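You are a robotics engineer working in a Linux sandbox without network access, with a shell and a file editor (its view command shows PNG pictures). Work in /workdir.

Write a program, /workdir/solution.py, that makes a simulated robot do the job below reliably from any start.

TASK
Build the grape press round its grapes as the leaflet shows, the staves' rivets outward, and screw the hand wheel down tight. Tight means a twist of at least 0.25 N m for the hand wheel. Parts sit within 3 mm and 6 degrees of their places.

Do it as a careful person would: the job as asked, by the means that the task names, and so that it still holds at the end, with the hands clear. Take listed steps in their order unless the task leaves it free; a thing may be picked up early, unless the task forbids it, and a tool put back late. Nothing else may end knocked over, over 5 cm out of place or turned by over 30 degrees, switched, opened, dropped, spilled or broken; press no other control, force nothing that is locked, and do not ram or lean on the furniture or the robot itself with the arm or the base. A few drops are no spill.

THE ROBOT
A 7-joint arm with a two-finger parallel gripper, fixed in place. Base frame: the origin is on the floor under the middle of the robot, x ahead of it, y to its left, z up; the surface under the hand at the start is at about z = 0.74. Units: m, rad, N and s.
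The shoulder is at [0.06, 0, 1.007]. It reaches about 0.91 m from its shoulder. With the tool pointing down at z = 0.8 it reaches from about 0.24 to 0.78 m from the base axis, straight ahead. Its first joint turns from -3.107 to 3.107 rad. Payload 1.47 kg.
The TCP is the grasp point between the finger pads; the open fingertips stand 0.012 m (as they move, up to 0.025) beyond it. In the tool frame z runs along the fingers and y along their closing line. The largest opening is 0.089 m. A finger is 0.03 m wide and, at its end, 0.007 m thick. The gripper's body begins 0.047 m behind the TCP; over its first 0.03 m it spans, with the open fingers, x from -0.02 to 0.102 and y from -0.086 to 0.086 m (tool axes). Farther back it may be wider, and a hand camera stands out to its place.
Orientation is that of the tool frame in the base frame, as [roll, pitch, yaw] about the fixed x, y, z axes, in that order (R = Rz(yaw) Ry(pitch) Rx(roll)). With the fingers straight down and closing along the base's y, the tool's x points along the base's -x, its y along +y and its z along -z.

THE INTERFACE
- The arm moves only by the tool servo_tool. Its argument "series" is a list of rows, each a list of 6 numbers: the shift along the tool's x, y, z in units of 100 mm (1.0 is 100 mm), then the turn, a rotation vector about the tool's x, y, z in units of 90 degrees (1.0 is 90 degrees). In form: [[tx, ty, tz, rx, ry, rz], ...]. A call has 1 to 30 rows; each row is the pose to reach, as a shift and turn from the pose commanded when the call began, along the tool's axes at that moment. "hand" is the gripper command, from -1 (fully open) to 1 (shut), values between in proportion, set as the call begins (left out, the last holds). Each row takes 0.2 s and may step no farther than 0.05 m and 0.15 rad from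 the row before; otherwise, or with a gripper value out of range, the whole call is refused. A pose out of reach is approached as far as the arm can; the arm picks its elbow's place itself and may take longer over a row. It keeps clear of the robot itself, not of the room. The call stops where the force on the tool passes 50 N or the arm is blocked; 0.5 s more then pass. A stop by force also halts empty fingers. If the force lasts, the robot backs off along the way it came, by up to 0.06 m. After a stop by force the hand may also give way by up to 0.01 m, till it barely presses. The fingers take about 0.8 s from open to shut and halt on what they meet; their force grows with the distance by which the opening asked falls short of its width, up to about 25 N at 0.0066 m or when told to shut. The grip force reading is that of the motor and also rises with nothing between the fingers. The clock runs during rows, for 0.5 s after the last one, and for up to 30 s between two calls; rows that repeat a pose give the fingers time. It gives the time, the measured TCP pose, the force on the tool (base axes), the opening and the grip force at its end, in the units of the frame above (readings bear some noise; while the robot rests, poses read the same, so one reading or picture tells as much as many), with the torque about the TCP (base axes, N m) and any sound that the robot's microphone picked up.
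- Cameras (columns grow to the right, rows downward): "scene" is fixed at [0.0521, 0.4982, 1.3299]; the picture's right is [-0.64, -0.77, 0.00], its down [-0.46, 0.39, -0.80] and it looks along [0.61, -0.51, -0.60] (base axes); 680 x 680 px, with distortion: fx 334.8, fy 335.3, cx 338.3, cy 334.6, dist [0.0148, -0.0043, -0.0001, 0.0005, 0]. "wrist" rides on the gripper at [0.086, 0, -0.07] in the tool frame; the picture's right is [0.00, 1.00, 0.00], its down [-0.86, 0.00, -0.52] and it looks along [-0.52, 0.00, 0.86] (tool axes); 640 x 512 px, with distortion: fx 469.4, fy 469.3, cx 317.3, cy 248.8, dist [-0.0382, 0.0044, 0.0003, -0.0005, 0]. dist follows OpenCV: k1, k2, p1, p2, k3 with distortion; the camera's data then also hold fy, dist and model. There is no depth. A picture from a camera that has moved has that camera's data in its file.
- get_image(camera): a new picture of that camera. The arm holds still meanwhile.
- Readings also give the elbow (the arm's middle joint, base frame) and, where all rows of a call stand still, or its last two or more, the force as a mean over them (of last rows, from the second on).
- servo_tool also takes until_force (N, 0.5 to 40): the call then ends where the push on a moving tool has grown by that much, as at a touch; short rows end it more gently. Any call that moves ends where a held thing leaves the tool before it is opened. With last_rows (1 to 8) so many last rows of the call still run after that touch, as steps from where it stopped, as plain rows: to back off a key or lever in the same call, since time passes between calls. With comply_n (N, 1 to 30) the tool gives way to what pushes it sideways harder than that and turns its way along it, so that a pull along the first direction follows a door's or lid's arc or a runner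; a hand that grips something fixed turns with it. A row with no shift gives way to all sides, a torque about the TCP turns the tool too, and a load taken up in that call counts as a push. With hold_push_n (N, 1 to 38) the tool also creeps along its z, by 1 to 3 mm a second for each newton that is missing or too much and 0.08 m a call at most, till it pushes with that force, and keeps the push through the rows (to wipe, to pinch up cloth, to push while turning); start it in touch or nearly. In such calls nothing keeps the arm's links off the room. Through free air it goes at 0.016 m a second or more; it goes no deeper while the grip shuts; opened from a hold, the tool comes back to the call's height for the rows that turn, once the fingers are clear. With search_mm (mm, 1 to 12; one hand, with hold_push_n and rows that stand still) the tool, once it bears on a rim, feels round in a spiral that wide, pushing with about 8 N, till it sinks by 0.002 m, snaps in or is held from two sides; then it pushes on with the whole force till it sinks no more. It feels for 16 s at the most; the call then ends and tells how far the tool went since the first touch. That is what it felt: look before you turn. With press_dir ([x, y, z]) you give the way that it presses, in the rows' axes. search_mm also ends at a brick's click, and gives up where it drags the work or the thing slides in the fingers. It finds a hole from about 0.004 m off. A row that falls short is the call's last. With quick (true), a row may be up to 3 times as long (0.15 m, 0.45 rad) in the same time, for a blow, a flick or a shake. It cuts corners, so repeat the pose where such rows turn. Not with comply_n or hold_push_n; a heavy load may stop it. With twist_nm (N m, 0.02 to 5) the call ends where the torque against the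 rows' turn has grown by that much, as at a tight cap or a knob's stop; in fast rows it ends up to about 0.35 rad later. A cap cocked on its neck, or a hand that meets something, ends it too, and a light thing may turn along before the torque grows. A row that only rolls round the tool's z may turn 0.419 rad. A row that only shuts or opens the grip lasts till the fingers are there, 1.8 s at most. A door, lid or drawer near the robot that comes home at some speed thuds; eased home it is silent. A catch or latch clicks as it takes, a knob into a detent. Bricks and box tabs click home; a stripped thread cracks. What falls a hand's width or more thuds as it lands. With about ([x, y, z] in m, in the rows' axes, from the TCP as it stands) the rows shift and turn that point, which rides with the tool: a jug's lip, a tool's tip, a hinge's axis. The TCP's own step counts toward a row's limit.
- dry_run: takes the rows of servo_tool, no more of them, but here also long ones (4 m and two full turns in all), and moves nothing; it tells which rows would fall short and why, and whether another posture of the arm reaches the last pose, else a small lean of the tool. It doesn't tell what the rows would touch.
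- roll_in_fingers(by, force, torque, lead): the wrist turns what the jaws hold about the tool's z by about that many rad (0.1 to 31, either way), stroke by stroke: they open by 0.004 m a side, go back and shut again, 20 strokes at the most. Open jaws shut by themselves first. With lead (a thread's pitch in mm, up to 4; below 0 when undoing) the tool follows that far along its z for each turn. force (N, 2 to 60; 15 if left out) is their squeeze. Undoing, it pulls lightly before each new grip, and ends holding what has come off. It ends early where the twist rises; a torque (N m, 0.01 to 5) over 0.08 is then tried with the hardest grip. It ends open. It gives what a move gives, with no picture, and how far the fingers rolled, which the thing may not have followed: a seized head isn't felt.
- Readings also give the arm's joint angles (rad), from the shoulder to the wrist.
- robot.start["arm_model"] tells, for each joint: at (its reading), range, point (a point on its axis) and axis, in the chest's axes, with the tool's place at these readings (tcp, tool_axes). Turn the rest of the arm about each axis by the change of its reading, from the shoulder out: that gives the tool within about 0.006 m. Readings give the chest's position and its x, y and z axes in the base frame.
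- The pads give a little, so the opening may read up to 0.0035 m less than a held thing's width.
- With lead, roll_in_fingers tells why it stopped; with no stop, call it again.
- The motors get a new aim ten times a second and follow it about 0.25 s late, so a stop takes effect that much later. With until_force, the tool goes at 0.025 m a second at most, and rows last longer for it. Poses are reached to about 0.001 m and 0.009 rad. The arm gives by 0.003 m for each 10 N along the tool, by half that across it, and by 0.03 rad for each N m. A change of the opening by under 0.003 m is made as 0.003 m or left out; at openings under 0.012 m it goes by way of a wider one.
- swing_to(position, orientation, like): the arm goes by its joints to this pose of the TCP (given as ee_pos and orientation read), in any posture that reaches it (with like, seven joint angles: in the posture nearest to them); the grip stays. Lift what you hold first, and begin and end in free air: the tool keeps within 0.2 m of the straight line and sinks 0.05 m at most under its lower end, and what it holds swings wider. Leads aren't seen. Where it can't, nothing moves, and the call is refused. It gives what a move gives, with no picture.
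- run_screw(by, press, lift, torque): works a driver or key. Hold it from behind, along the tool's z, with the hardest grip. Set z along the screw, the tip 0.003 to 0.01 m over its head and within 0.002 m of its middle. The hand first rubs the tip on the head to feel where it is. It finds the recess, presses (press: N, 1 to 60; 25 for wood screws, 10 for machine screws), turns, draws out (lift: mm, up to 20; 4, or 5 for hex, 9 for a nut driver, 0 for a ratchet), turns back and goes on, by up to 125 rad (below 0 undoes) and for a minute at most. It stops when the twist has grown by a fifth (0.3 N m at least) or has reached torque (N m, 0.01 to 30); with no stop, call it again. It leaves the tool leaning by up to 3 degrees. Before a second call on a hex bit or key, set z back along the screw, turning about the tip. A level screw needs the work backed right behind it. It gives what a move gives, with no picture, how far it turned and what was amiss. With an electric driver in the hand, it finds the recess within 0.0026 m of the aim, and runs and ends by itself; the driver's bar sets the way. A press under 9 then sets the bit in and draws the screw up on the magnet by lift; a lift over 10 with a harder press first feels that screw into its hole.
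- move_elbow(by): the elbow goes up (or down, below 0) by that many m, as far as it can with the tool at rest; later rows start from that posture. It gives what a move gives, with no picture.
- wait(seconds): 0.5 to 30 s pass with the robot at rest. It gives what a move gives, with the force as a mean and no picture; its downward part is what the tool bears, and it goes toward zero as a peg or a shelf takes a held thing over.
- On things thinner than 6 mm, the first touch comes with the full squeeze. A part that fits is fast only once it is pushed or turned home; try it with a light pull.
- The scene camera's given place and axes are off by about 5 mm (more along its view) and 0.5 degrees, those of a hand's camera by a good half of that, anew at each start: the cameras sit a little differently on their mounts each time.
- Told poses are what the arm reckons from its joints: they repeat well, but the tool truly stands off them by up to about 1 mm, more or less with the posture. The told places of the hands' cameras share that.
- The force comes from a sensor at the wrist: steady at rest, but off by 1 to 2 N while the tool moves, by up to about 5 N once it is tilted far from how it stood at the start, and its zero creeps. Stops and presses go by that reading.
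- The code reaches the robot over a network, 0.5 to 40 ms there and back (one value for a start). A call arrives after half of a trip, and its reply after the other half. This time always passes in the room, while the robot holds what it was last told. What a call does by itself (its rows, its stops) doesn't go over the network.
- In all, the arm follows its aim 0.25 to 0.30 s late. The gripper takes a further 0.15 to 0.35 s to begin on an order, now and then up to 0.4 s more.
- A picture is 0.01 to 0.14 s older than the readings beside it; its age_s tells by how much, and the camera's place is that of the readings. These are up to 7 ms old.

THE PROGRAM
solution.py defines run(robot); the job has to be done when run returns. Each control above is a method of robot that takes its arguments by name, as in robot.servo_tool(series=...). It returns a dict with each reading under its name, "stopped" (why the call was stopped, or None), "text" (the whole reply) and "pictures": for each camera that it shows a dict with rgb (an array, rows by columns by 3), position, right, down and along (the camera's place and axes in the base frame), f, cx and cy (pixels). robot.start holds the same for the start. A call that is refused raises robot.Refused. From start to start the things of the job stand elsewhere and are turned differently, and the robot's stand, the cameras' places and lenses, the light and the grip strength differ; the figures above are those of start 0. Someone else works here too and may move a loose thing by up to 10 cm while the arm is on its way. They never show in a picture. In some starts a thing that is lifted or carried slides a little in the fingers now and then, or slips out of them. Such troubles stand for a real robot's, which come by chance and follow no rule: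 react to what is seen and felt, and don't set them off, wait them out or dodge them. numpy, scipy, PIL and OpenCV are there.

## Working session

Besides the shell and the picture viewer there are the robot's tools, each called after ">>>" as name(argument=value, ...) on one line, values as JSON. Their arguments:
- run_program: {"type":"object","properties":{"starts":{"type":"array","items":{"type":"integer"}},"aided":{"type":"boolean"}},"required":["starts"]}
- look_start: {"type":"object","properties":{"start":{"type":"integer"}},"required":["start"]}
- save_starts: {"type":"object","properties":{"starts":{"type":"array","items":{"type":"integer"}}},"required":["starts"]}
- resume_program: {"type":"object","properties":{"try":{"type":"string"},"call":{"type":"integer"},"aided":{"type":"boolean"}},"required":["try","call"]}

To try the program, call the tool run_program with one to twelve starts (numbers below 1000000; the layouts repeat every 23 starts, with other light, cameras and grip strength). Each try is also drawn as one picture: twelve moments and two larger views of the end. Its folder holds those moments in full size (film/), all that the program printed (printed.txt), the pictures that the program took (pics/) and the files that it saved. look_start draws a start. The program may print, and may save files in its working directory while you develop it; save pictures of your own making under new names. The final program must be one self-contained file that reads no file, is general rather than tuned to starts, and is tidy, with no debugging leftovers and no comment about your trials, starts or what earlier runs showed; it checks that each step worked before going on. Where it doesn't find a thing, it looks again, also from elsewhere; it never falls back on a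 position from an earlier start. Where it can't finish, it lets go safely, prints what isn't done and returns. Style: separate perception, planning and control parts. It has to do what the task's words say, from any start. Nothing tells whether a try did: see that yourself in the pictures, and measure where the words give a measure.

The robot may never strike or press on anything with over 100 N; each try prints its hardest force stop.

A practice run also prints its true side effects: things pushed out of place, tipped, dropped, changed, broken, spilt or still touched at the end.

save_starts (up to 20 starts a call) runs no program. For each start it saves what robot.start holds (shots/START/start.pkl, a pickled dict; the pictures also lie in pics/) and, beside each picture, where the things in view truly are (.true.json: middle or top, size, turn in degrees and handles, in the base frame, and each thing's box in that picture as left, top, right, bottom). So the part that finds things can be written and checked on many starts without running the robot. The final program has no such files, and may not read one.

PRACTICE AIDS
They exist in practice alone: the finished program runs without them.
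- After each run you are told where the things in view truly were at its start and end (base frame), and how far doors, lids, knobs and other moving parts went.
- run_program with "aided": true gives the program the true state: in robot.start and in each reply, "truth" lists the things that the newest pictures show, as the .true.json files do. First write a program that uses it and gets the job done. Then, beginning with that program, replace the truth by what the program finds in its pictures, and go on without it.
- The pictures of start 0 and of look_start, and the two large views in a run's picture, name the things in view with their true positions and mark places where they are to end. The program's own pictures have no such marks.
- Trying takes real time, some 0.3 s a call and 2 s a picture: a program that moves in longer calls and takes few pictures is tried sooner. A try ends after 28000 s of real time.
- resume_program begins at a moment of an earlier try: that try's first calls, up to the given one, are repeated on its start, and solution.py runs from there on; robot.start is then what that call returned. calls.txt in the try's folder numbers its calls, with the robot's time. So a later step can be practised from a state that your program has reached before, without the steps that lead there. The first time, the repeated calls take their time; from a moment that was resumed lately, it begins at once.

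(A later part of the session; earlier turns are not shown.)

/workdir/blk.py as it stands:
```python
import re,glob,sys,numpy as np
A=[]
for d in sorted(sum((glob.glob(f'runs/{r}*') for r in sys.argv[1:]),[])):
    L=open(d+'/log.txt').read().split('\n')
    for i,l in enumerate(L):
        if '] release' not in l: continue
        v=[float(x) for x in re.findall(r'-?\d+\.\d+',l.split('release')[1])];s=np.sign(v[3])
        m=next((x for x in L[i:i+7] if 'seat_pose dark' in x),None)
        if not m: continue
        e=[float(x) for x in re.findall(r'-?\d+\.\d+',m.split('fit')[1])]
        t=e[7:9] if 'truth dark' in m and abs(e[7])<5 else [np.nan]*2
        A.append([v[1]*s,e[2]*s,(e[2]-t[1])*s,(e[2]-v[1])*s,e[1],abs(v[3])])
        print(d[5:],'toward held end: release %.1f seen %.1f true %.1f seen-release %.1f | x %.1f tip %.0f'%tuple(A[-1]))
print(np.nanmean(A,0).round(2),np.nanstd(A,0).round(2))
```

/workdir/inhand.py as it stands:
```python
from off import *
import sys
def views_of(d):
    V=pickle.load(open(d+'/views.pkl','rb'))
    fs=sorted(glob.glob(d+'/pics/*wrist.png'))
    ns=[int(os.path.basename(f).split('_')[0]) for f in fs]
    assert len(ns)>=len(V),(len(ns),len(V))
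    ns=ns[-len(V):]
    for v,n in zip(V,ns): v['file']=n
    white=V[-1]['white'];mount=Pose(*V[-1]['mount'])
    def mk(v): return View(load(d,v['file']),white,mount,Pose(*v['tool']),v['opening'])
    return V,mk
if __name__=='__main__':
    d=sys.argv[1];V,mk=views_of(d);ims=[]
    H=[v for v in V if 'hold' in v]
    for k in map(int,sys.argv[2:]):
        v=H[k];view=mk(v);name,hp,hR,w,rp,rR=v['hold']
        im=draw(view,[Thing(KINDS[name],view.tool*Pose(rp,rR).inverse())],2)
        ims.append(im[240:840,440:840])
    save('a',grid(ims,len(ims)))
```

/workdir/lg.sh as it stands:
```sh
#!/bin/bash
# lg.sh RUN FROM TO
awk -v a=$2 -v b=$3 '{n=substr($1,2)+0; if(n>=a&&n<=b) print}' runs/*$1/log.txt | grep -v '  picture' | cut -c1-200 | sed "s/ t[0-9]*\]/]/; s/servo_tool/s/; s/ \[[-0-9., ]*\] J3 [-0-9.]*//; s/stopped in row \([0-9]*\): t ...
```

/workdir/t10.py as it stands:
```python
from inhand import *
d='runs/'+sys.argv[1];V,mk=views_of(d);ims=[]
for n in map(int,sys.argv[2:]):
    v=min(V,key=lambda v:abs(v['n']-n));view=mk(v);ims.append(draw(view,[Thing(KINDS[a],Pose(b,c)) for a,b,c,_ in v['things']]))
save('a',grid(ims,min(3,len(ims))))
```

>>> run_program(starts=[101,124,80,81,82,83,84,85], aided=true)

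```text
start 101: the program ran to its end; ended at 994 s after 420 calls; force stops 0; side effects: none; picture: runs/023_start101/film.png
truly, at the start (base frame, m): oak stave middle [0.613, 0.218, 0.807], turned 102.0 degrees; oak stave middle [0.623, 0.169, 0.807], turned 102.0 degrees; oak stave middle [0.634, 0.121, 0.807], turned 102.0 degrees; oak stave middle [0.67, 0.23, 0.807], turned 102.0 degrees; oak stave middle [0.68, 0.181, 0.807], turned 102.0 degrees; oak stave middle [0.69, 0.133, 0.807], turned 102.0 degrees; oak stave middle [0.669, -0.111, 0.807], turned -96.0 degrees; oak stave middle [0.664, -0.161, 0.807], turned -96.0 degrees; oak stave middle [0.659, -0.211, 0.807], turned -96.0 degrees; oak stave middle [0.726, -0.117, 0.807], turned -96.0 degrees; oak stave middle [0.721, -0.167, 0.807], turned -96.0 degrees; oak stave middle [0.716, -0.217, 0.807], turned -96.0 degrees; press hoop middle [0.486, 0.262, 0.748], turned 92.0 degrees; half plate middle [0.403, -0.188, 0.758], turned 170.0 degrees; dark block middle [0.503, -0.256, 0.752], turned -62.0 degrees; half plate middle [0.498, -0.381, 0.758], turned -110.0 degrees
truly, at the end (base frame, m): oak stave middle [0.635, 0.06, 0.831], turned 60.0 degrees; oak stave middle [0.565, 0.061, 0.831], turned 120.0 degrees; oak stave middle [0.6, 0.07, 0.831], turned 90.0 degrees; oak stave middle [0.669, 0.0, 0.831], turned 0.0 degrees; oak stave middle [0.66, 0.035, 0.831], turned 30.0 degrees; oak stave middle [0.54, 0.035, 0.831], turned 150.0 degrees; oak stave middle [0.6, -0.069, 0.831], turned -90.0 degrees; oak stave middle [0.565, -0.06, 0.831], turned -120.0 degrees; oak stave middle [0.635, -0.059, 0.831], turned -60.0 degrees; oak stave middle [0.54, -0.035, 0.831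], turned -150.0 degrees; oak stave middle [0.66, -0.034, 0.831], turned -29.0 degrees; oak stave middle [0.53, 0.0, 0.831], turned -180.0 degrees; press hoop middle [0.6, 0.001, 0.864], turned 91.0 degrees; half plate middle [0.6, -0.03, 0.864], turned -90.0 degrees; dark block middle [0.625, 0.0, 0.874], turned -89.0 degrees; half plate middle [0.6, 0.031, 0.864], turned 88.0 degrees
[287] dark block: the fingers closed to 0 mm
[420] The press is built and tight.

start 124: the program ran to its end; ended at 946 s after 440 calls; force stops 0; side effects: none; picture: runs/023_start124/film.png
truly, at the start (base frame, m): oak stave middle [0.613, 0.218, 0.807], turned 102.0 degrees; oak stave middle [0.623, 0.169, 0.807], turned 102.0 degrees; oak stave middle [0.634, 0.121, 0.807], turned 102.0 degrees; oak stave middle [0.67, 0.23, 0.807], turned 102.0 degrees; oak stave middle [0.68, 0.181, 0.807], turned 102.0 degrees; oak stave middle [0.69, 0.133, 0.807], turned 102.0 degrees; oak stave middle [0.669, -0.111, 0.807], turned -96.0 degrees; oak stave middle [0.664, -0.161, 0.807], turned -96.0 degrees; oak stave middle [0.659, -0.211, 0.807], turned -96.0 degrees; oak stave middle [0.726, -0.117, 0.807], turned -96.0 degrees; oak stave middle [0.721, -0.167, 0.807], turned -96.0 degrees; oak stave middle [0.716, -0.217, 0.807], turned -96.0 degrees; press hoop middle [0.486, 0.262, 0.748], turned 92.0 degrees; half plate middle [0.403, -0.188, 0.758], turned 170.0 degrees; dark block middle [0.503, -0.256, 0.752], turned -62.0 degrees; half plate middle [0.498, -0.381, 0.758], turned -110.0 degrees
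truly, at the end (base frame, m): oak stave middle [0.635, 0.06, 0.831], turned 60.0 degrees; oak stave middle [0.565, 0.061, 0.831], turned 120.0 degrees; oak stave middle [0.6, 0.069, 0.831], turned 90.0 degrees; oak stave middle [0.669, 0.0, 0.831], turned 0.0 degrees; oak stave middle [0.66, 0.035, 0.831], turned 30.0 degrees; oak stave middle [0.54, 0.035, 0.831], turned 151.0 degrees; oak stave middle [0.6, -0.069, 0.831], turned -90.0 degrees; oak stave middle [0.566, -0.06, 0.831], turned -120.0 degrees; oak stave middle [0.635, -0.06, 0.831], turned -59.0 degrees; oak stave middle [0.54, -0.034, 0.831], turned -150.0 degrees; oak stave middle [0.66, -0.035, 0.831], turned -30.0 degrees; oak stave middle [0.53, 0.0, 0.831], turned -180.0 degrees; press hoop middle [0.601, 0.002, 0.864], turned 90.0 degrees; half plate middle [0.601, -0.03, 0.864], turned -90.0 degrees; dark block middle [0.626, 0.002, 0.874], turned -91.0 degrees; half plate middle [0.6, 0.031, 0.864], turned 90.0 degrees
[363] looking round: there is no clear path
[363] hand wheel: no grip was found
[369] looking round: there is no clear path
[369] hand wheel: no grip was found
[440] Not done: hand wheel.

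start 80: the program ran to its end; ended at 1009 s after 441 calls; force stops 0; side effects: none; picture: runs/023_start80/film.png
truly, at the start (base frame, m): oak stave middle [0.621, 0.321, 0.807], turned 100.0 degrees; oak stave middle [0.629, 0.272, 0.807], turned 100.0 degrees; oak stave middle [0.638, 0.222, 0.807], turned 100.0 degrees; oak stave middle [0.678, 0.331, 0.807], turned 100.0 degrees; oak stave middle [0.686, 0.282, 0.807], turned 100.0 degrees; oak stave middle [0.695, 0.232, 0.807], turned 100.0 degrees; oak stave middle [0.637, -0.115, 0.807], turned -57.0 degrees; oak stave middle [0.665, -0.157, 0.807], turned -57.0 degrees; oak stave middle [0.692, -0.199, 0.807], turned -57.0 degrees; oak stave middle [0.686, -0.083, 0.807], turned -57.0 degrees; oak stave middle [0.713, -0.125, 0.807], turned -57.0 degrees; oak stave middle [0.741, -0.167, 0.807], turned -57.0 degrees; press hoop middle [0.492, 0.33, 0.748], turned 93.0 degrees; half plate middle [0.443, -0.082, 0.758], turned 7.0 degrees; dark block middle [0.619, -0.37, 0.752], turned 128.0 degrees; half plate middle [0.806, -0.335, 0.758], turned -124.0 degrees
truly, at the end (base frame, m): oak stave middle [0.54, 0.135, 0.831], turned 150.0 degrees; oak stave middle [0.6, 0.17, 0.831], turned 90.0 degrees; oak stave middle [0.565, 0.16, 0.831], turned 120.0 degrees; oak stave middle [0.531, 0.1, 0.831], turned -180.0 degrees; oak stave middle [0.66, 0.135, 0.831], turned 30.0 degrees; oak stave middle [0.635, 0.16, 0.831], turned 60.0 degrees; oak stave middle [0.6, 0.031, 0.831], turned -91.0 degrees; oak stave middle [0.635, 0.04, 0.831], turned -60.0 degrees; oak stave middle [0.66, 0.066, 0.831], turned -30.0 degrees; oak stave middle [0.565, 0.04, 0.831], turned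 -120.0 degrees; oak stave middle [0.54, 0.065, 0.831], turned -150.0 degrees; oak stave middle [0.669, 0.101, 0.831], turned 0.0 degrees; press hoop middle [0.601, 0.101, 0.864], turned 89.0 degrees; half plate middle [0.601, 0.131, 0.864], turned 90.0 degrees; dark block middle [0.625, 0.1, 0.874], turned -90.0 degrees; half plate middle [0.6, 0.069, 0.864], turned -89.0 degrees
[129] stave: injected drop
[260] hoop: the fingers closed to 0 mm
[441] The press is built and tight.

start 81: the program ran to its end; ended at 1318 s after 600 calls; force stops 0; side effects: none; picture: runs/023_start81/film.png
truly, at the start (base frame, m): oak stave middle [0.639, 0.224, 0.807], turned 63.0 degrees; oak stave middle [0.616, 0.179, 0.807], turned 63.0 degrees; oak stave middle [0.594, 0.135, 0.807], turned 63.0 degrees; oak stave middle [0.691, 0.197, 0.807], turned 63.0 degrees; oak stave middle [0.668, 0.153, 0.807], turned 63.0 degrees; oak stave middle [0.645, 0.108, 0.807], turned 63.0 degrees; oak stave middle [0.597, -0.227, 0.807], turned -63.0 degrees; oak stave middle [0.619, -0.272, 0.807], turned -63.0 degrees; oak stave middle [0.641, -0.317, 0.807], turned -63.0 degrees; oak stave middle [0.649, -0.201, 0.807], turned -63.0 degrees; oak stave middle [0.671, -0.246, 0.807], turned -63.0 degrees; oak stave middle [0.693, -0.291, 0.807], turned -63.0 degrees; press hoop middle [0.392, 0.161, 0.748], turned 79.0 degrees; half plate middle [0.397, -0.111, 0.758], turned -104.0 degrees; dark block middle [0.563, -0.418, 0.752], turned -85.0 degrees; half plate middle [0.435, -0.275, 0.758], turned -141.0 degrees
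truly, at the end (base frame, m): oak stave middle [0.49, 0.035, 0.831], turned 150.0 degrees; oak stave middle [0.516, 0.06, 0.831], turned 120.0 degrees; oak stave middle [0.55, 0.069, 0.831], turned 90.0 degrees; oak stave middle [0.619, 0.0, 0.831], turned 0.0 degrees; oak stave middle [0.61, 0.034, 0.831], turned 30.0 degrees; oak stave middle [0.585, 0.06, 0.831], turned 60.0 degrees; oak stave middle [0.55, -0.069, 0.831], turned -90.0 degrees; oak stave middle [0.516, -0.06, 0.831], turned -120.0 degrees; oak stave middle [0.61, -0.034, 0.831], turned -30.0 degrees; oak stave middle [0.585, -0.06, 0.831], turned -60.0 degrees; oak stave middle [0.49, -0.034, 0.831], turned -150.0 degrees; oak stave middle [0.481, 0.0, 0.831], turned -180.0 degrees; press hoop middle [0.552, 0.001, 0.864], turned 86.0 degrees; half plate middle [0.55, -0.03, 0.864], turned -88.0 degrees; dark block middle [0.525, 0.001, 0.874], turned -90.0 degrees; half plate middle [0.549, 0.03, 0.864], turned 91.0 degrees
[283] dark block: injected drop
[392] dark block: no grip was found
[424] washer: the fingers closed to 0 mm
[440] washer: the part left the fingers
[600] The press is built and tight.

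start 82: the program ran to its end; ended at 1648 s after 931 calls; force stops 0; side effects: none; picture: runs/023_start82/film.png
truly, at the start (base frame, m): oak stave middle [0.603, 0.339, 0.807], turned 72.0 degrees; oak stave middle [0.588, 0.291, 0.807], turned 72.0 degrees; oak stave middle [0.573, 0.244, 0.807], turned 72.0 degrees; oak stave middle [0.659, 0.321, 0.807], turned 72.0 degrees; oak stave middle [0.643, 0.274, 0.807], turned 72.0 degrees; oak stave middle [0.628, 0.226, 0.807], turned 72.0 degrees; oak stave middle [0.621, -0.094, 0.807], turned -94.0 degrees; oak stave middle [0.617, -0.144, 0.807], turned -94.0 degrees; oak stave middle [0.614, -0.194, 0.807], turned -94.0 degrees; oak stave middle [0.679, -0.098, 0.807], turned -94.0 degrees; oak stave middle [0.675, -0.148, 0.807], turned -94.0 degrees; oak stave middle [0.672, -0.198, 0.807], turned -94.0 degrees; press hoop middle [0.419, 0.312, 0.748], turned -170.0 degrees; half plate middle [0.41, -0.007, 0.758], turned 148.0 degrees; dark block middle [0.67, -0.336, 0.752], turned 43.0 degrees; half plate middle [0.464, -0.201, 0.758], turned 85.0 degrees
truly, at the end (base frame, m): oak stave middle [0.49, 0.085, 0.831], turned 150.0 degrees; oak stave middle [0.515, 0.11, 0.831], turned 120.0 degrees; oak stave middle [0.55, 0.119, 0.831], turned 90.0 degrees; oak stave middle [0.48, 0.05, 0.831], turned -180.0 degrees; oak stave middle [0.61, 0.085, 0.831], turned 30.0 degrees; oak stave middle [0.585, 0.11, 0.831], turned 60.0 degrees; oak stave middle [0.55, -0.019, 0.831], turned -90.0 degrees; oak stave middle [0.635, 0.117, 0.747], turned 124.0 degrees; oak stave middle [0.515, -0.01, 0.831], turned -120.0 degrees; oak stave middle [0.585, -0.01, 0.831], turned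 -60.0 degrees; oak stave middle [0.61, 0.016, 0.831], turned -30.0 degrees; oak stave middle [0.49, 0.015, 0.831], turned -150.0 degrees; press hoop middle [0.419, 0.312, 0.748], turned -170.0 degrees; half plate middle [0.41, -0.007, 0.758], turned 148.0 degrees; dark block middle [0.67, -0.336, 0.752], turned 43.0 degrees; half plate middle [0.464, -0.201, 0.758], turned 85.0 degrees
[83] stave: injected drop
[156] stave: the part left the fingers
[268] stave: injected drop
[314] stave: injected drop
[931] Not done: stave, hoop, half plate, dark block, cross block, washer, hand wheel.

start 83: the program ran to its end; ended at 1605 s after 764 calls; force stops 0; side effects: none; picture: runs/023_start83/film.png
truly, at the start (base frame, m): oak stave middle [0.543, 0.347, 0.807], turned 106.0 degrees; oak stave middle [0.557, 0.299, 0.807], turned 106.0 degrees; oak stave middle [0.57, 0.251, 0.807], turned 106.0 degrees; oak stave middle [0.599, 0.363, 0.807], turned 106.0 degrees; oak stave middle [0.612, 0.315, 0.807], turned 106.0 degrees; oak stave middle [0.626, 0.267, 0.807], turned 106.0 degrees; oak stave middle [0.559, -0.143, 0.807], turned -56.0 degrees; oak stave middle [0.587, -0.184, 0.807], turned -56.0 degrees; oak stave middle [0.614, -0.226, 0.807], turned -56.0 degrees; oak stave middle [0.607, -0.11, 0.807], turned -56.0 degrees; oak stave middle [0.635, -0.152, 0.807], turned -56.0 degrees; oak stave middle [0.663, -0.194, 0.807], turned -56.0 degrees; press hoop middle [0.371, 0.288, 0.748], turned 58.0 degrees; half plate middle [0.396, 0.005, 0.758], turned 119.0 degrees; dark block middle [0.462, -0.387, 0.752], turned -5.0 degrees; half plate middle [0.384, -0.167, 0.758], turned 80.0 degrees
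truly, at the end (base frame, m): oak stave middle [0.585, 0.11, 0.831], turned 60.0 degrees; oak stave middle [0.515, 0.11, 0.831], turned 120.0 degrees; oak stave middle [0.55, 0.119, 0.831], turned 90.0 degrees; oak stave middle [0.48, 0.05, 0.831], turned 180.0 degrees; oak stave middle [0.61, 0.084, 0.831], turned 30.0 degrees; oak stave middle [0.49, 0.085, 0.831], turned 150.0 degrees; oak stave middle [0.55, -0.018, 0.831], turned -90.0 degrees; oak stave middle [0.585, -0.01, 0.831], turned -60.0 degrees; oak stave middle [0.49, 0.015, 0.831], turned -150.0 degrees; oak stave middle [0.516, -0.01, 0.831], turned -120.0 degrees; oak stave middle [0.61, 0.016, 0.831], turned -30.0 degrees; oak stave middle [0.619, 0.05, 0.831], turned 0.0 degrees; press hoop middle [0.55, 0.049, 0.864], turned 90.0 degrees; half plate middle [0.551, 0.081, 0.864], turned 90.0 degrees; dark block middle [0.575, 0.051, 0.874], turned 90.0 degrees; half plate middle [0.551, 0.02, 0.864], turned -90.0 degrees
[211] stave: injected drop
[315] stave: injected drop
[393] hoop: injected drop
[493] half plate: injected drop
[764] The press is built and tight.

start 84: the program ran to its end; ended at 1128 s after 507 calls; force stops 0; side effects: none; picture: runs/023_start84/film.png
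truly, at the start (base frame, m): oak stave middle [0.543, 0.244, 0.807], turned 112.0 degrees; oak stave middle [0.561, 0.198, 0.807], turned 112.0 degrees; oak stave middle [0.58, 0.151, 0.807], turned 112.0 degrees; oak stave middle [0.597, 0.266, 0.807], turned 112.0 degrees; oak stave middle [0.615, 0.219, 0.807], turned 112.0 degrees; oak stave middle [0.634, 0.173, 0.807], turned 112.0 degrees; oak stave middle [0.444, -0.189, 0.807], turned -90.0 degrees; oak stave middle [0.444, -0.239, 0.807], turned -90.0 degrees; oak stave middle [0.444, -0.289, 0.807], turned -90.0 degrees; oak stave middle [0.502, -0.189, 0.807], turned -90.0 degrees; oak stave middle [0.502, -0.239, 0.807], turned -90.0 degrees; oak stave middle [0.502, -0.289, 0.807], turned -90.0 degrees; press hoop middle [0.345, 0.288, 0.748], turned 144.0 degrees; half plate middle [0.318, -0.041, 0.758], turned -27.0 degrees; dark block middle [0.485, -0.346, 0.752], turned 0.0 degrees; half plate middle [0.321, -0.228, 0.758], turned -87.0 degrees
truly, at the end (base frame, m): oak stave middle [0.465, 0.06, 0.831], turned 120.0 degrees; oak stave middle [0.5, 0.069, 0.831], turned 90.0 degrees; oak stave middle [0.535, 0.06, 0.831], turned 60.0 degrees; oak stave middle [0.56, 0.035, 0.831], turned 30.0 degrees; oak stave middle [0.44, 0.035, 0.831], turned 150.0 degrees; oak stave middle [0.569, 0.0, 0.831], turned 0.0 degrees; oak stave middle [0.5, -0.069, 0.831], turned -90.0 degrees; oak stave middle [0.465, -0.062, 0.831], turned -120.0 degrees; oak stave middle [0.535, -0.06, 0.831], turned -60.0 degrees; oak stave middle [0.44, -0.035, 0.831], turned -150.0 degrees; oak stave middle [0.56, -0.034, 0.831], turned -30.0 degrees; oak stave middle [0.43, 0.0, 0.831], turned 179.0 degrees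; press hoop middle [0.5, -0.002, 0.864], turned 92.0 degrees; half plate middle [0.5, -0.03, 0.864], turned -90.0 degrees; dark block middle [0.525, 0.0, 0.874], turned -90.0 degrees; half plate middle [0.5, 0.031, 0.864], turned 90.0 degrees
[236] hoop: it sits askew in the fingers
[242] hoop: it found nothing to rest on
[346] dark block: injected drop
[433] dark block: no grip was found
[507] The press is built and tight.

start 85: the program ran to its end; ended at 864 s after 470 calls; force stops 0; side effects: none; picture: runs/023_start85/film.png
truly, at the start (base frame, m): oak stave middle [0.618, 0.187, 0.807], turned 105.0 degrees; oak stave middle [0.631, 0.139, 0.807], turned 105.0 degrees; oak stave middle [0.644, 0.091, 0.807], turned 105.0 degrees; oak stave middle [0.674, 0.203, 0.807], turned 105.0 degrees; oak stave middle [0.687, 0.154, 0.807], turned 105.0 degrees; oak stave middle [0.7, 0.106, 0.807], turned 105.0 degrees; oak stave middle [0.605, -0.202, 0.807], turned -83.0 degrees; oak stave middle [0.611, -0.251, 0.807], turned -83.0 degrees; oak stave middle [0.618, -0.301, 0.807], turned -83.0 degrees; oak stave middle [0.663, -0.195, 0.807], turned -83.0 degrees; oak stave middle [0.669, -0.244, 0.807], turned -83.0 degrees; oak stave middle [0.675, -0.294, 0.807], turned -83.0 degrees; press hoop middle [0.443, 0.149, 0.748], turned 96.0 degrees; half plate middle [0.438, -0.147, 0.758], turned 133.0 degrees; dark block middle [0.758, -0.224, 0.752], turned -100.0 degrees; half plate middle [0.465, -0.339, 0.758], turned 68.0 degrees
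truly, at the end (base frame, m): oak stave middle [0.565, 0.011, 0.831], turned 120.0 degrees; oak stave middle [0.599, 0.018, 0.831], turned 90.0 degrees; oak stave middle [0.634, 0.009, 0.831], turned 60.0 degrees; oak stave middle [0.541, -0.016, 0.831], turned 150.0 degrees; oak stave middle [0.66, -0.015, 0.831], turned 30.0 degrees; oak stave middle [0.669, -0.05, 0.831], turned 0.0 degrees; oak stave middle [0.6, -0.119, 0.831], turned -90.0 degrees; oak stave middle [0.565, -0.11, 0.831], turned -120.0 degrees; oak stave middle [0.635, -0.11, 0.831], turned -60.0 degrees; oak stave middle [0.54, -0.085, 0.831], turned -150.0 degrees; oak stave middle [0.658, -0.083, 0.831], turned -30.0 degrees; oak stave middle [0.533, -0.05, 0.831], turned -180.0 degrees; press hoop middle [0.606, -0.028, 0.864], turned 89.0 degrees; half plate middle [0.438, -0.147, 0.758], turned 133.0 degrees; dark block middle [0.758, -0.224, 0.752], turned -100.0 degrees; half plate middle [0.465, -0.339, 0.758], turned 68.0 degrees
[236] hoop: injected drop
[467] no hoop was found
[470] Not done: hoop, half plate, dark block, cross block, washer, hand wheel.
```

```bash
cd /workdir && cat > ev.sh <<'E'
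#!/bin/bash
# ev.sh RUN [FROM TO]
awk -v a=${2:-0} -v b=${3:-99999} '{n=substr($1,2)+0; if(n>=a&&n<=b) print}' runs/*$1/log.txt | grep -E "PRINT|INJECTED|best_pose|ASIDE|NONE|SLIDE|parking|NOT IN|height_left|SOUND" | sed "s/ t[0-9]*\]/]/; s/, /,/g; s/ [0-9].[0-9]s$//; s/esc \[0.\? 0.\? 0.\?\]//; s/ up \[[^]]*\]//; s/next_move //; s/ drop 0//; s/,t0.0//g; s/| truth oak stave/| T/; s/  */ /g" | cut -c1-170 | awk '{k=$0; sub(/^\[[0-9]*\]/,"",k); if(k!=p) print; p=k}'
E
chmod +x ev.sh; ./ev.sh 023_start124 | head -12; ./ev.sh 023_start101; ./ev.sh 023_start85 | head -30
```

```text
[288] dark block from (799.9,-304.8,0.0,70.5) lean 0.66 roll 0.8 open 75 to (519.2,-221.8,0.0,150.0) ASIDE
[291] dark block from (800.2,-304.7,0.0,70.5) lean 0.66 roll 0.8 open 75 to (519.2,-221.8,0.0,150.0) ASIDE
[357] hand wheel from (878.9,259.4,0.0,19.8) lean 1.14 roll 0.6 open 59 to (597.1,329.3,0.0,90.0) ASIDE
[360] hand wheel NONE
[363] PRINT looking round: there is no clear path
[363] PRINT hand wheel: no grip was found
[363] hand wheel from (878.4,259.1,0.0,19.9) lean 1.14 roll 0.6 open 59 to (597.1,329.3,0.0,90.0) ASIDE
[366] hand wheel NONE
[369] PRINT looking round: there is no clear path
[369] PRINT hand wheel: no grip was found
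[369] hand wheel from (878.1,259.2,0.0,19.6) lean 1.14 roll 0.6 open 59 to (597.1,329.3,0.0,90.0) ASIDE
[372] hand wheel NONE
[287] PRINT dark block: the fingers closed to 0 mm
[310] dark block from (799.1,-305.3,-0.0,70.4) lean 0.66 roll 0.8 open 75 to (519.2,-221.8,0.0,150.0) ASIDE
[313] dark block from (799.0,-304.8,-0.0,70.5) lean 0.66 roll 0.8 open 75 to (519.2,-221.8,0.0,150.0) ASIDE
[370] hand wheel from (878.2,259.2,0.0,19.2) lean 1.14 roll 0.6 open 59 to (597.1,329.3,0.0,90.0) ASIDE
[373] hand wheel from (876.7,258.9,0.0,19.8) lean 1.14 roll 0.7 open 59 to (597.1,329.3,0.0,90.0) ASIDE
[415] height_left left -0.5
[420] PRINT The press is built and tight.
[236] INJECTED DROP hoop (561.8,15.4,260.2,30.2,t0.2)
[236] PRINT hoop: injected drop
[277] best_pose hoop NONE
[467] PRINT no hoop was found
[470] PRINT Not done: hoop,half plate,dark block,cross block,washer,hand wheel.
```

```bash
cd /workdir && python3 t10.py 023_start85 242 245 250; ./lg.sh 023_start85 236 280 | grep -v "^\[[0-9]*\] s " | head -30; grep -n "class Carving" -A135 src/c_perception.py | cut -d- -f2- 
```

```text
[236] INJECTED DROP hoop (561.8,15.4,260.2,30.2,t0.2)
[236] PRINT hoop: injected drop
[274] swing_to 0 {} (558.2,-179.6,429.9,-19.9,t22.8) w88.7 F [-0.8,0.2,0.6] 
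[277] best_pose hoop NONE
[277] best_pose hoop NONE
[277] best_pose hoop NONE
[280] swing_to 0 {} (575.1,-124.5,430.1,-13.5,t22.9) w88.7 F [-0.6,0.2,0.3] 
450:class Carving:
    """A box of cells over the table; a cell counts where all views show a colour that no known
    thing explains, and counts against where a view sees through it."""

    HEIGHT = 0.21

    def __init__(self, views, known, kind, centre, reach, cell):
        self.views, self.known, self.kind, self.cell = views, known, kind, cell
        self.low = np.array([centre[0] - reach, centre[1] - reach, TABLE - cell / 2])
        size = (np.array([2 * reach, 2 * reach, self.HEIGHT]) / cell).astype(int)
        self.points = self.low + np.indices(size).reshape(3, -1).T * cell
        votes, sight = np.sum([self.votes(view, kind.colours[0]) for view in views], axis=0)
        self.field = np.where(sight > 0, votes / (sight + 1.5), -0.3).reshape(size)
        self.field[:, :, 0] = -2

    def votes(self, view, colour):
        votes = view.unexplained(colour, self.known) - 2 * (1 - view.share(colour))
        depths = view.depths(self.known) * view.uncovered([])
        pixels = view.project(self.points).round().astype(int).clip(0, view.size - 1).T[::-1]
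        shown = view.frames(self.points) & (np.linalg.norm(self.points - view.camera.p, axis=1)
                                            < depths[tuple(pixels)] + 2 * MM)
        return np.array([votes[tuple(pixels)] * shown, shown])

    def bright_spots(self):
        """The spots with most of the colour, the brightest first."""
        blurred = ndimage.gaussian_filter(self.field.clip(0), 10 * MM / self.cell).ravel()
        for _ in range(3):
            spot = self.points[blurred.argmax()]
            if blurred.max() > 0.01:
                yield spot
            blurred[np.linalg.norm(self.points - spot, axis=1) < 90 * MM] = 0

    def scores(self, middles, axes):
        core = self.kind.shape.core[:120] - self.kind.shape.middle
        cells = (middles[:, None] + core @ axes.transpose(0, 2, 1) - self.low) / self.cell
        values = ndimage.map_coordinates(self.field, cells.reshape(-1, 3).T, order=1, cval=-2)
        return values.reshape(len(middles), -1).mean(axis=1) - (middles[:, 2] - TABLE) / 2

    def rough_poses(self, count=4000, kept=40, trials=30):
        """Poses that fill the counting cells, best first, by random search."""
        shape, random = self.kind.shape, np.random.default_rng(0)
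        chances = self.field.clip(0).ravel() ** 2 + 1e-12
        seeds = random.choice(self.points, count, p=chances / chances.sum())
        faces = Rotation.create_group("O")[random.integers(24, size=count)]
        axes = (turn(random.normal(size=(count, 3)) * random.choice([0.05, 0.5], (count, 1)))
                @ turn(np.outer(random.uniform(0, 2 * np.pi, count), UP)) @ faces.as_matrix())
        middles = seeds - np.einsum("nij,nj->ni", axes, random.choice(shape.core - shape.middle, count))
        best = np.argsort(-self.scores(middles, axes))[:kept]
        middles, axes = middles[best], axes[best]
        for stride in np.geomspace(12 * MM, 1 * MM, 30):
            steps = random.normal(size=(kept, trials, 6)) * stride * (random.random((kept, trials, 6)) < 0.5)
            steps[:, 0] = 0
            middles = (middles[:, None] + steps[..., :3]).reshape(-1, 3)
            axes = turn(steps[..., 3:].reshape(-1, 3) * 1.5 / shape.radius) @ axes.repeat(trials, axis=0)
            scores = self.scores(middles, axes).reshape(kept, trials)
            best = np.arange(kept) * trials + scores.argmax(axis=1)
            middles, axes = middles[best], axes[best]
        return [Pose(middles[k] - axes[k] @ shape.middle, axes[k])
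                for k in np.argsort(-scores.max(axis=1))]

    def starting_poses(self):
        """The rough poses every way round; the best of them also as they would lie flat."""
        kind, starts = self.kind, []
        poses = self.rough_poses()
        quarter = np.eye(3)[kind.shape.half_size.argmax()] * np.pi / 2
        flat = [kind.settled(kind.rolled(poses[0], quarter * k)) for k in (0, 1)]
        for pose, turning in product(flat + poses, (0 * X, np.pi * X, np.pi * Y, np.pi * UP)):
            start = kind.right_side_up(kind.rolled(pose, turning))
            if not any(near(start, other, 6 * MM, 0.25) for other in starts):
                starts.append(start)
        return starts[:36]

    def could_rest(self, pose):
        """Whether a thing at that pose is over the table, and touches it or a known thing."""
        points = pose(self.kind.shape.surface(4 * MM))
        gaps = [thing.shape.distance(thing.pose.inverse()(points)).min() for thing in self.known
                if np.linalg.norm(thing.middle - points[0]) < thing.shape.radius + 0.2]
        height = points[:, 2].min() - TABLE
        return height > -5 * MM and min(height, *gaps, 1) < 6 * MM

    def best_pose(self):
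        """The pose that fits the pictures best, or None if even that fits poorly."""
        kind, views, known = self.kind, self.views, self.known

        def fitted(start):
            spread = (4 * MM, 4 * MM, 4 * MM, 0.15, 0.15, 0.15)
            return refine(views, Thing(kind, start), known, spread, (12, 8, 5, 3, 2, 2))

        finds = [find for find in map(fitted, self.starting_poses()) if self.could_rest(find[0])]
        if not finds:
            return None
        spot = max(finds, key=lambda find: find[1])[0](kind.shape.middle)
        outline = Silhouette(views, known, kind, spot)
        pose, fit = outline.best(finds)
        if fit < 0.25 or outline.score(pose) < (10 * MM) ** 2:
            return None
        if kind is STAVE:
            other, _ = fitted(kind.rolled(pose, np.pi * UP))
            rivets = [rivets_seen(views, [Thing(kind, way)], known) for way in (pose, other)]
            pose = other if rivets[1] > rivets[0] + 0.02 else pose
        if near(kind.settled(pose), pose, 4 * MM, 0.06):
            pose, _ = refine(views, Thing(kind, kind.settled(pose)), known, reaches=(3, 2, 2))
        return pose
```

View /workdir/v/a.png

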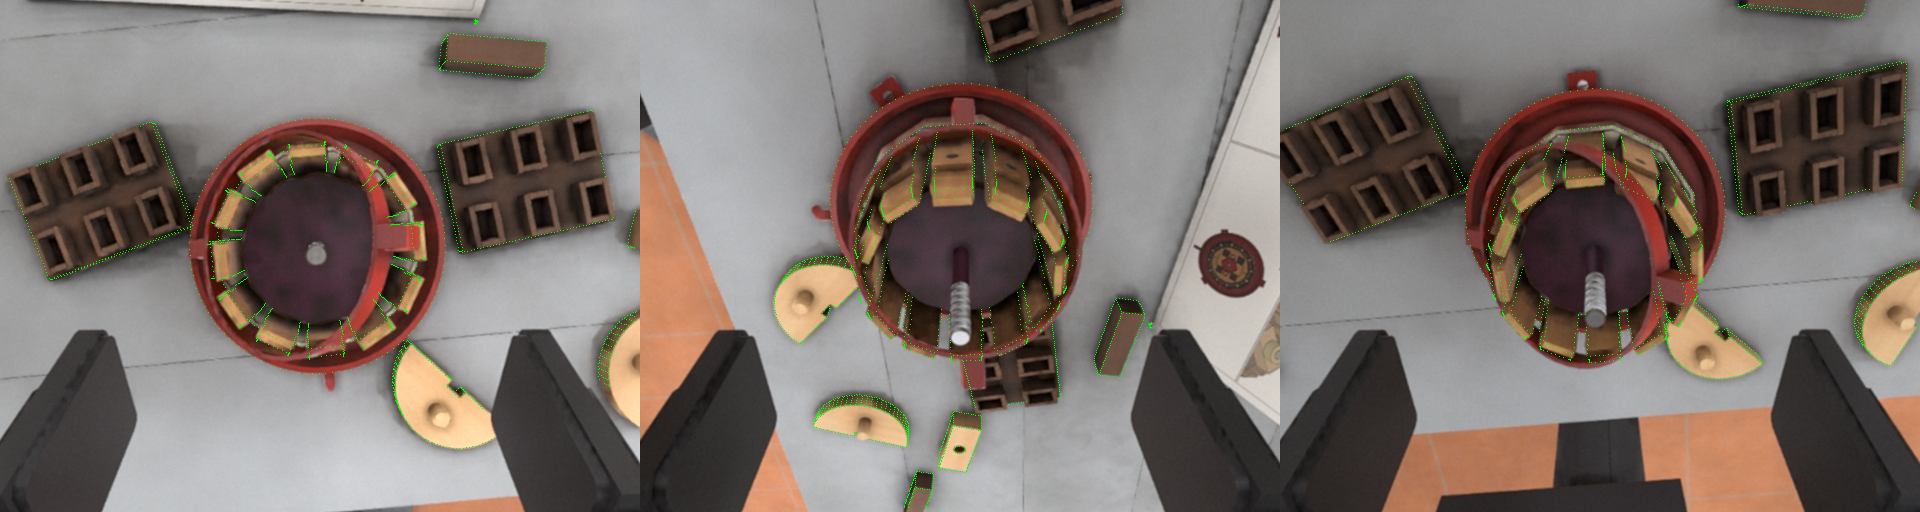

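```bash
cd /workdir && ./ev.sh 023_start82 | head -42; echo; ./ev.sh 023_start81;  echo; ./ev.sh 023_start84
```

```text
[83] INJECTED DROP stave (521.0,-7.2,285.4,-30.4,t0.1)
[83] PRINT stave: injected drop
[123] best_pose stave (430.9,-145.2,7.0,155.1,t90.0) | T d[3.7,1.5,0.0] yaw 48.0 tilt 90
[123] note_place stave NOT IN PLACE
[123] stave from (430.9,-145.2,7.0,155.1,t90.0) lean 0.12 roll 1.6 open 44 to (659.2,158.6,7.0,150.0,t90.0) ASIDE
[127] stave from (430.1,-138.9,7.0,155.0,t90.0) lean 0.00 roll 1.6 open 44 to (754.5,103.6,7.0,-30.0,t90.0) ASIDE
[133] stave from (429.4,-145.6,7.0,155.1,t90.0) lean 0.12 roll 1.6 open 44 to (659.2,158.6,7.0,150.0,t90.0) ASIDE
[148] stave from (659.2,158.6,7.0,150.0,t90.0) lean 0.38 roll 0.7 open 44 to (492.2,208.8,0.0,150.0) ASIDE
[151] stave from (660.7,158.4,7.0,148.2,t90.0) lean 0.38 roll 0.8 open 44 to (492.2,208.8,0.0,150.0) ASIDE
[156] PRINT stave: the part left the fingers
[176] best_pose stave (606.3,161.5,7.0,-111.3,t90.0) | T d[3.9,0.2,0.0] yaw 124.0 tilt 90
[176] best_pose stave (606.3,161.5,7.0,-59.0,t90.0) | T d[3.9,0.2,0.0] yaw 124.0 tilt 90
[194] best_pose stave NONE
[268] INJECTED DROP stave (680.9,-97.5,285.0,-3.2,t0.1)
[268] PRINT stave: injected drop
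[288] best_pose stave (692.4,-100.2,41.7,-96.1,t90.0) | T d[3.8,-0.4,0.7] yaw -96.0 tilt 90
[288] note_place stave NOT IN PLACE
[288] stave from (692.4,-100.2,41.7,-96.1,t90.0) lean 0.66 roll 0.1 open 32 to (547.2,-150.7,0.0,-150.0) ASIDE
[291] stave from (692.4,-100.7,41.7,-96.2,t90.0) lean 0.66 roll 0.1 open 32 to (547.2,-150.7,0.0,-150.0) ASIDE
[314] INJECTED DROP stave (587.3,-7.7,285.4,30.0,t0.3)
[314] PRINT stave: injected drop
[336] best_pose stave (626.6,-26.7,61.2,117.9,t71.5) | T d[4.2,-0.6,1.7] yaw 124.0 tilt 107
[336] note_place stave NOT IN PLACE
[336] stave from (626.6,-26.7,61.2,117.9,t71.5) lean 0.20 roll 1.4 open 44 to (659.2,158.6,7.0,-30.0,t90.0) ASIDE
[339] stave from (625.0,-29.0,61.2,117.6,t71.5) lean 0.20 roll 1.4 open 44 to (659.2,158.6,7.0,-30.0,t90.0) ASIDE
[351] stave from (659.2,158.6,7.0,-30.0,t90.0) lean 0.38 roll 0.7 open 44 to (492.2,208.8,0.0,-30.0) ASIDE
[354] stave from (659.8,159.9,7.0,-31.8,t90.0) lean 0.38 roll 0.8 open 44 to (492.2,208.8,0.0,-30.0) ASIDE
[510] best_pose stave (605.6,161.8,7.0,-42.1,t90.0) | T d[3.7,0.9,0.0] yaw 124.0 tilt 90
[510] note_place stave NOT IN PLACE
[510] stave NONE
[531] best_pose stave (606.4,160.7,7.0,-94.8,t90.0) | T d[4.2,-0.4,0.0] yaw 124.0 tilt 90
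[531] note_place stave NOT IN PLACE
[531] PRINT stave: no grip was found
[531] stave NONE
[549] best_pose stave (606.0,161.4,7.0,-74.1,t90.0) | T d[3.9,0.3,0.0] yaw 124.0 tilt 90
[549] best_pose stave (606.0,161.4,7.0,-29.9,t90.0) | T d[3.9,0.3,0.0] yaw 124.0 tilt 90
[567] best_pose stave NONE
[567] PRINT stave: no grip was found
[607] best_pose stave (606.0,161.1,7.0,-96.5,t90.0) | T d[4.0,0.1,0.0] yaw 124.0 tilt 90
[607] note_place stave NOT IN PLACE
[607] stave NONE
[625] best_pose stave (605.8,161.2,7.0,-18.4,t90.0) | T d[4.1,0.5,0.0] yaw 124.0 tilt 90

[283] INJECTED DROP dark block (577.2,-52.1,271.1,-75.7,t1.6)
[283] PRINT dark block: injected drop
[324] best_pose dark block (607.7,-145.6,0.0,53.6) | T d[22.7,-85.6,-79.0] yaw -60.0 tilt 0
[324] note_place dark block NOT IN PLACE
[374] dark block NONE
[392] best_pose dark block (525.5,3.1,122.4,90.6,t0.3) | truth dark block d[0.5,0.0,0.4] yaw -89.0 tilt 0
[392] note_place dark block NOT IN PLACE
[392] PRINT dark block: no grip was found
[392] dark block from (525.5,3.1,122.4,90.6,t0.3) lean 0.52 roll 1.5 open 0 to (525.6,0.1,122.4,90.6,t0.3) SLIDE
[424] PRINT washer: the fingers closed to 0 mm
[440] PRINT washer: the part left the fingers
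[460] best_pose washer (574.0,375.4,0.0,144.1) | T d[24.0,306.4,-83.5] yaw 90.0 tilt 0
[460] note_place washer NOT IN PLACE
[473] INJECTED DROP washer (596.3,187.3,252.8,16.0,t0.1)
[473] PRINT washer: injected drop
[514] best_pose washer (485.8,290.9,0.0,-167.3) | T d[-64.2,221.9,-83.5] yaw 90.0 tilt 0
[514] note_place washer NOT IN PLACE
[531] PRINT washer: the part left the fingers
[551] best_pose washer (487.4,290.6,0.0,-24.5) | T d[-62.6,221.6,-83.5] yaw 90.0 tilt 0
[551] note_place washer NOT IN PLACE
[595] height_left left -0.6
[600] PRINT The press is built and tight.

[236] PRINT hoop: it sits askew in the fingers
[236] parking_move hoop (345.4,265.8,0.0,150.0)
[242] PRINT hoop: it found nothing to rest on
[268] best_pose hoop (346.5,265.9,0.0,-28.3) | truth press hoop d[-1.5,-0.1,0.0] yaw 152.0 tilt 0
[268] note_place hoop NOT IN PLACE
[346] INJECTED DROP dark block (482.5,11.4,272.9,-86.6,t1.0)
[346] PRINT dark block: injected drop
[384] best_pose dark block (313.7,-149.7,0.0,-179.2) | T d[-126.3,-114.7,-79.0] yaw -150.0 tilt 0
[384] note_place dark block NOT IN PLACE
[415] dark block NONE
[433] best_pose dark block (524.4,2.9,122.3,-89.7,t0.1) | truth dark block d[-0.6,-0.1,0.3] yaw -90.0 tilt 0
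[433] note_place dark block NOT IN PLACE
[433] PRINT dark block: no grip was found
[433] dark block from (524.4,2.9,122.3,-89.7,t0.1) lean 0.38 roll 1.5 open 0 to (524.4,0.5,122.3,-89.7,t0.1) SLIDE
[437] dark block from (524.2,2.9,122.3,-89.6,t0.1) lean 0.38 roll 1.5 open 0 to (524.2,0.5,122.3,-89.6,t0.1) SLIDE
[502] height_left left -1.2
[507] PRINT The press is built and tight.
```

```bash
cd /workdir && for r in 81 84; do grep -E "release|seat_pose dark" runs/023_start$r/log.txt | cut -c1-150; done; python3 blk.py 023 | tail -1; ./lg.sh 023_start84 222 245 | cut -c1-150;  ./lg.sh 023_start82 148 157 | cut -c1-150; ./lg.sh 023_start82 354 366 | cut -c1-150; python3 t10.py 023_start82 151 529
```

```text
[349 t680] release d[-0.5, 0.6, 7.1]r[8.5, 0.1, -0.2] held -0.029 drop 0.011
[352 t682] seat_pose dark block n1 fit 0.83 d[-1.0, 0.3, -0.0]r[0.0, -0.0, 0.3] | truth press hoop d[22.6, -0.5, 9.5] yaw 86.0 tilt 0 0.0s
[364 t711] release d[-0.1, 1.3, 6.1]r[7.8, 0.2, 0.1] held 0.03 drop 0.01
[367 t714] seat_pose dark block n1 fit 0.94 d[-0.2, 3.1, -0.0]r[-0.0, 0.0, 0.6] | truth dark block d[0.4, 0.2, -0.5] yaw -89.0 tilt 0 0.0s
[374 t727] seat_pose dark block n3 fit 0.88 d[0.0, 0.0, 0.0]r[-0.0, 0.0, 0.0] | truth dark block d[0.4, 0.2, -0.5] yaw -89.0 tilt 0 0.1s
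[374 t727] seat_pose dark block n1 fit 0.81 d[0.3, 0.0, -0.0]r[-0.0, 0.0, 0.0] | truth press hoop d[22.8, -0.5, 9.5] yaw 86.0 tilt 0 0.0s
[401 t775] seat_pose dark block n1 fit 0.65 d[-0.2, 0.0, 0.0]r[-0.0, 0.0, 0.2] | truth dark block d[0.3, 0.1, 0.4] yaw -90.0 tilt 0 0.3s
[401 t775] seat_pose dark block n1 fit 0.81 d[-0.7, -0.8, -0.0]r[-0.0, 0.0, -0.5] | truth press hoop d[22.1, -1.3, 9.5] yaw 86.0 tilt 0 0.0s
[523 t1002] seat_pose dark block n3 fit 0.70 d[0.8, 0.7, 0.0]r[0.0, -0.0, 0.4] | truth press hoop d[22.9, -0.5, 9.5] yaw 86.0 tilt 0 0.0s
[523 t1002] seat_pose dark block n3 fit 0.74 d[0.3, 0.5, -0.0]r[0.0, 0.0, -0.3] | truth dark block d[0.5, 0.6, 0.4] yaw -90.0 tilt 0 0.0s
[330 t633] release d[-1.0, 1.5, 5.6]r[7.0, 0.2, -0.0] held -0.03 drop 0.009000000000000001
[333 t636] seat_pose dark block n1 fit 0.87 d[-0.4, 1.1, -0.0]r[-0.0, 0.0, -0.1] | truth dark block d[-1.2, -0.3, -0.5] yaw -90.0 tilt 0 0.0s
[397 t755] seat_pose dark block n3 fit 0.82 d[1.0, 1.1, 0.0]r[-0.0, 0.0, 0.2] | truth dark block d[-0.2, -0.2, -0.5] yaw -90.0 tilt 0 0.0s
[412 t786] release d[-0.4, 0.8, 5.3]r[6.7, -0.0, -0.1] held 0.031 drop 0.009000000000000001
[415 t789] seat_pose dark block n1 fit 0.95 d[-0.1, 0.5, -0.0]r[-0.0, -0.0, 0.2] | truth press hoop d[-25.9, 2.9, 9.5] yaw 92.0 tilt 0 0.0s
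[442 t837] seat_pose dark block n1 fit 0.66 d[0.2, -0.4, 0.0]r[-0.0, 0.0, 0.2] | truth dark block d[-0.6, 0.1, 0.3] yaw -90.0 tilt 0 0.0s
[442 t837] seat_pose dark block n1 fit 0.80 d[-0.2, -0.8, -0.0]r[-0.0, 0.0, 0.0] | truth press hoop d[-26.0, 2.1, 9.5] yaw 92.0 tilt 0 0.0s
[ 1.16  0.72  1.02 -0.43 -0.17  8.08] [0.34 0.96 1.12 0.8  0.41 1.24]
[222] s 29 {uf5.0} (566.9,0.9,145.6,-89.7,t0.2) w8.9 F [0.2,0.3,1.1] touch29
[222] lower left 0.1
[223] s 3 {h0.66} (566.9,1.0,145.6,-89.7,t0.7) w14.8 F [-0.1,0.4,0.2] 
[224] s 3 {} (565.7,1.3,235.3,-89.7,t0.7) w14.8 F [-0.4,0.0,0.1] 
[225] next_move hoop from (343.6,287.5,0.0,144.1,t0.0) lean 0.00 roll 0.2 open 24 to (499.2,0.5,116.0,90.1,t0.0) drop 30 
[226] s 16 {h0.47} (375.1,220.2,234.3,23.9,t0.1) w24.1 F [0.1,0.3,-0.1] 
[227] s 4 {} (374.8,219.2,97.1,23.8,t0.2) w24.1 F [-0.1,0.3,0.3] 
[228] near hoop 0.57 d[0.0,0.0,0.0]r[0.0,0.0,0.0]
[228] refine hoop (343.7,287.5,0.0,144.0,t0.0) fit 0.64 d[0.1,-0.0,0.0]r[-0.0,0.0,-0.1]
[228] next_move hoop from (343.7,287.5,0.0,144.0,t0.0) lean 0.00 roll 0.2 open 24 to (499.2,0.5,116.0,90.1,t0.0) drop 30 
[229] s 2 {h0.47} (373.9,219.5,97.4,24.4,t0.4) w24.1 F [-0.1,0.2,0.0] 
[230] s 16 {uf5.0} (374.2,218.9,26.8,24.3,t0.4) w24.1 F [-0.5,0.4,0.2] 
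[231] s 3 {h1.0} (374.3,218.8,26.8,24.3,t0.6) w5.2 F [0.4,0.3,0.0] 
[232] s 5 {uf15.0} (374.5,218.5,49.0,24.4,t0.5) w5.2 F [-0.3,0.1,-2.0] 
[233] s 13 {} (374.2,218.1,260.0,24.4,t0.5) w5.2 F [0.1,0.3,-2.2] 
[234] s 18 {} (461.4,-64.7,258.6,-29.5,t0.4) w5.2 F [0.2,0.6,-2.2] 
[235] s 5 {} (462.4,-65.0,199.5,-29.8,t0.8) w5.2 F [-0.2,0.1,-2.1] 
[236] hold_seen hoop d[-0.2,-0.0,7.7]r[-0.2,0.4,-0.0]
[236] PRINT hoop: it sits askew in the fingers
[236] parking_move hoop (345.4,265.8,0.0,150.0,t0.0)
[237] s 5 {} (462.3,-64.5,260.1,-29.8,t0.8) w5.2 F [0.3,0.5,-2.1] 
[238] s 17 {} (383.8,200.5,259.2,30.2,t0.3) w5.2 F [-0.1,0.3,-2.1] 
[239] s 12 {} (383.1,201.4,64.9,30.1,t0.6) w5.9 F [-0.1,0.5,-1.4] 
[240] hold_seen hoop d[-0.7,0.1,10.2]r[0.0,4.4,0.4]
[241] s 2 {} (385.2,202.4,64.7,30.6,t4.2) w5.9 F [-0.2,0.4,-1.5] 
[242] s 7 {uf5.0} (385.7,202.4,34.9,30.7,t3.8) w4.8 F [-0.4,0.0,0.4] 
[242] PRINT hoop: it found nothing to rest on
[243] s 8 {uf5.0} (385.7,202.2,33.0,30.6,t4.1) w4.8 F [0.0,0.1,-1.0] touch3
[244] s 3 {h0.66} (385.7,202.3,33.1,30.7,t4.1) w14.8 F [0.0,0.5,0.5] 
[245] s 3 {} (385.0,202.2,93.2,30.6,t4.0) w14.8 F [-0.3,-0.2,-0.1] 
[148] s 3 {} (710.1,128.7,121.2,-30.4,t6.5) w30.8 F [0.0,-0.3,-0.3] 
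[148] next_move stave from (659.2,158.6,7.0,150.0,t90.0) lean 0.38 roll 0.7 open 44 to (492.2,208.8,0.0,150.0,t0.0) drop 0 ASIDE
[149] s 5 {h0.01} (674.4,138.4,121.2,-30.2,t21.5) w44.0 F [0.4,0.0,0.5] 
[150] s 2 {} (674.2,138.7,100.8,-30.1,t21.9) w44.0 F [0.4,-0.1,0.1] 
[151] near stave 0.76 d[-1.5,1.5,0.0]r[0.0,0.0,0.0]
[151] refine stave (660.7,158.4,7.0,148.2,t90.0) fit 0.90 d[2.7,-2.2,-0.0]r[-0.0,-0.0,-0.7]
[151] next_move stave from (660.7,158.4,7.0,148.2,t90.0) lean 0.38 roll 0.8 open 44 to (492.2,208.8,0.0,150.0,t0.0) drop 0 ASIDE
[152] s 2 {h0.01} (690.2,140.9,101.3,-30.6,t21.9) w44.0 F [0.1,0.1,0.2] 
[153] s 16 {uf5.0} (690.5,140.9,31.2,-30.5,t21.9) w44.0 F [0.2,0.0,0.2] 
[154] s 3 {h1.0} (690.7,141.1,31.6,-30.5,t21.9) w26.0 F [0.4,0.4,0.7] 
[155] s 5 {uf15.0} (690.1,140.9,53.2,-30.6,t21.9) w26.0 F [0.0,0.1,-0.4] 
[156] s 8 {} (668.7,135.9,138.8,-30.6,t21.8) w0.0 F [0.1,0.1,0.2] stopped in row 5: the held thing left the tool; the commanded pose is now the measur
[156] PRINT stave: the part left the fingers
[157] s 3 {h0.31} (668.7,135.9,138.8,-30.6,t21.8) w30.8 F [0.1,0.1,0.1] 
[354] near stave 0.79 d[0.0,1.5,0.0]r[0.0,0.0,0.0]
[354] refine stave (659.8,159.9,7.0,-31.8,t90.0) fit 0.86 d[0.3,-0.7,-0.0]r[-0.0,-0.0,-0.6]
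[354] next_move stave from (659.8,159.9,7.0,-31.8,t90.0) lean 0.38 roll 0.8 open 44 to (492.2,208.8,0.0,-30.0,t0.0) drop 0 ASIDE
[355] s 2 {h0.01} (688.7,143.0,101.1,-30.4,t21.9) w44.5 F [-0.6,0.0,0.3] 
[356] s 16 {uf5.0} (688.7,142.2,31.5,-30.8,t21.9) w44.5 F [-0.1,0.0,0.6] 
[357] s 3 {h1.0} (688.8,142.3,31.5,-30.8,t21.9) w26.0 F [-0.6,0.3,1.3] 
[358] s 5 {uf15.0} (688.9,142.6,53.0,-30.8,t22.0) w26.0 F [-0.5,0.3,-0.1] 
[359] s 6 {} (673.8,139.9,138.6,-30.9,t22.0) w26.0 F [-0.5,0.1,0.1] 
[360] s 24 {} (471.1,220.3,138.9,-30.3,t68.3) w26.0 F [-0.7,-0.5,0.0] 
[361] s 6 {} (470.7,220.9,63.7,-30.3,t68.2) w26.0 F [-0.9,-0.5,0.1] 
[362] hold_seen stave d[-0.6,0.1,0.8]r[0.0,2.1,0.2]
[363] s 2 {} (470.3,221.1,55.9,-30.4,t65.8) w26.0 F [-0.9,-0.4,0.1] 
[364] s 7 {uf5.0} (470.9,220.5,38.9,-30.8,t66.1) w26.0 F [-0.9,-0.3,0.4] touch6
[364] lower left 3.6
[365] s 3 {h0.31} (470.2,220.4,39.1,-30.2,t65.9) w30.8 F [-0.9,-0.4,0.3] 
[366] s 3 {} (470.0,220.9,129.1,-29.5,t65.7) w30.8 F [-0.9,-0.7,0.3] 
[366] next_move stave from (492.2,208.8,0.0,-30.0,t0.0) lean 0.00 roll 0.6 open 28 to (588.2,-8.7,36.0,-59.9,t0.0) drop 0 
```

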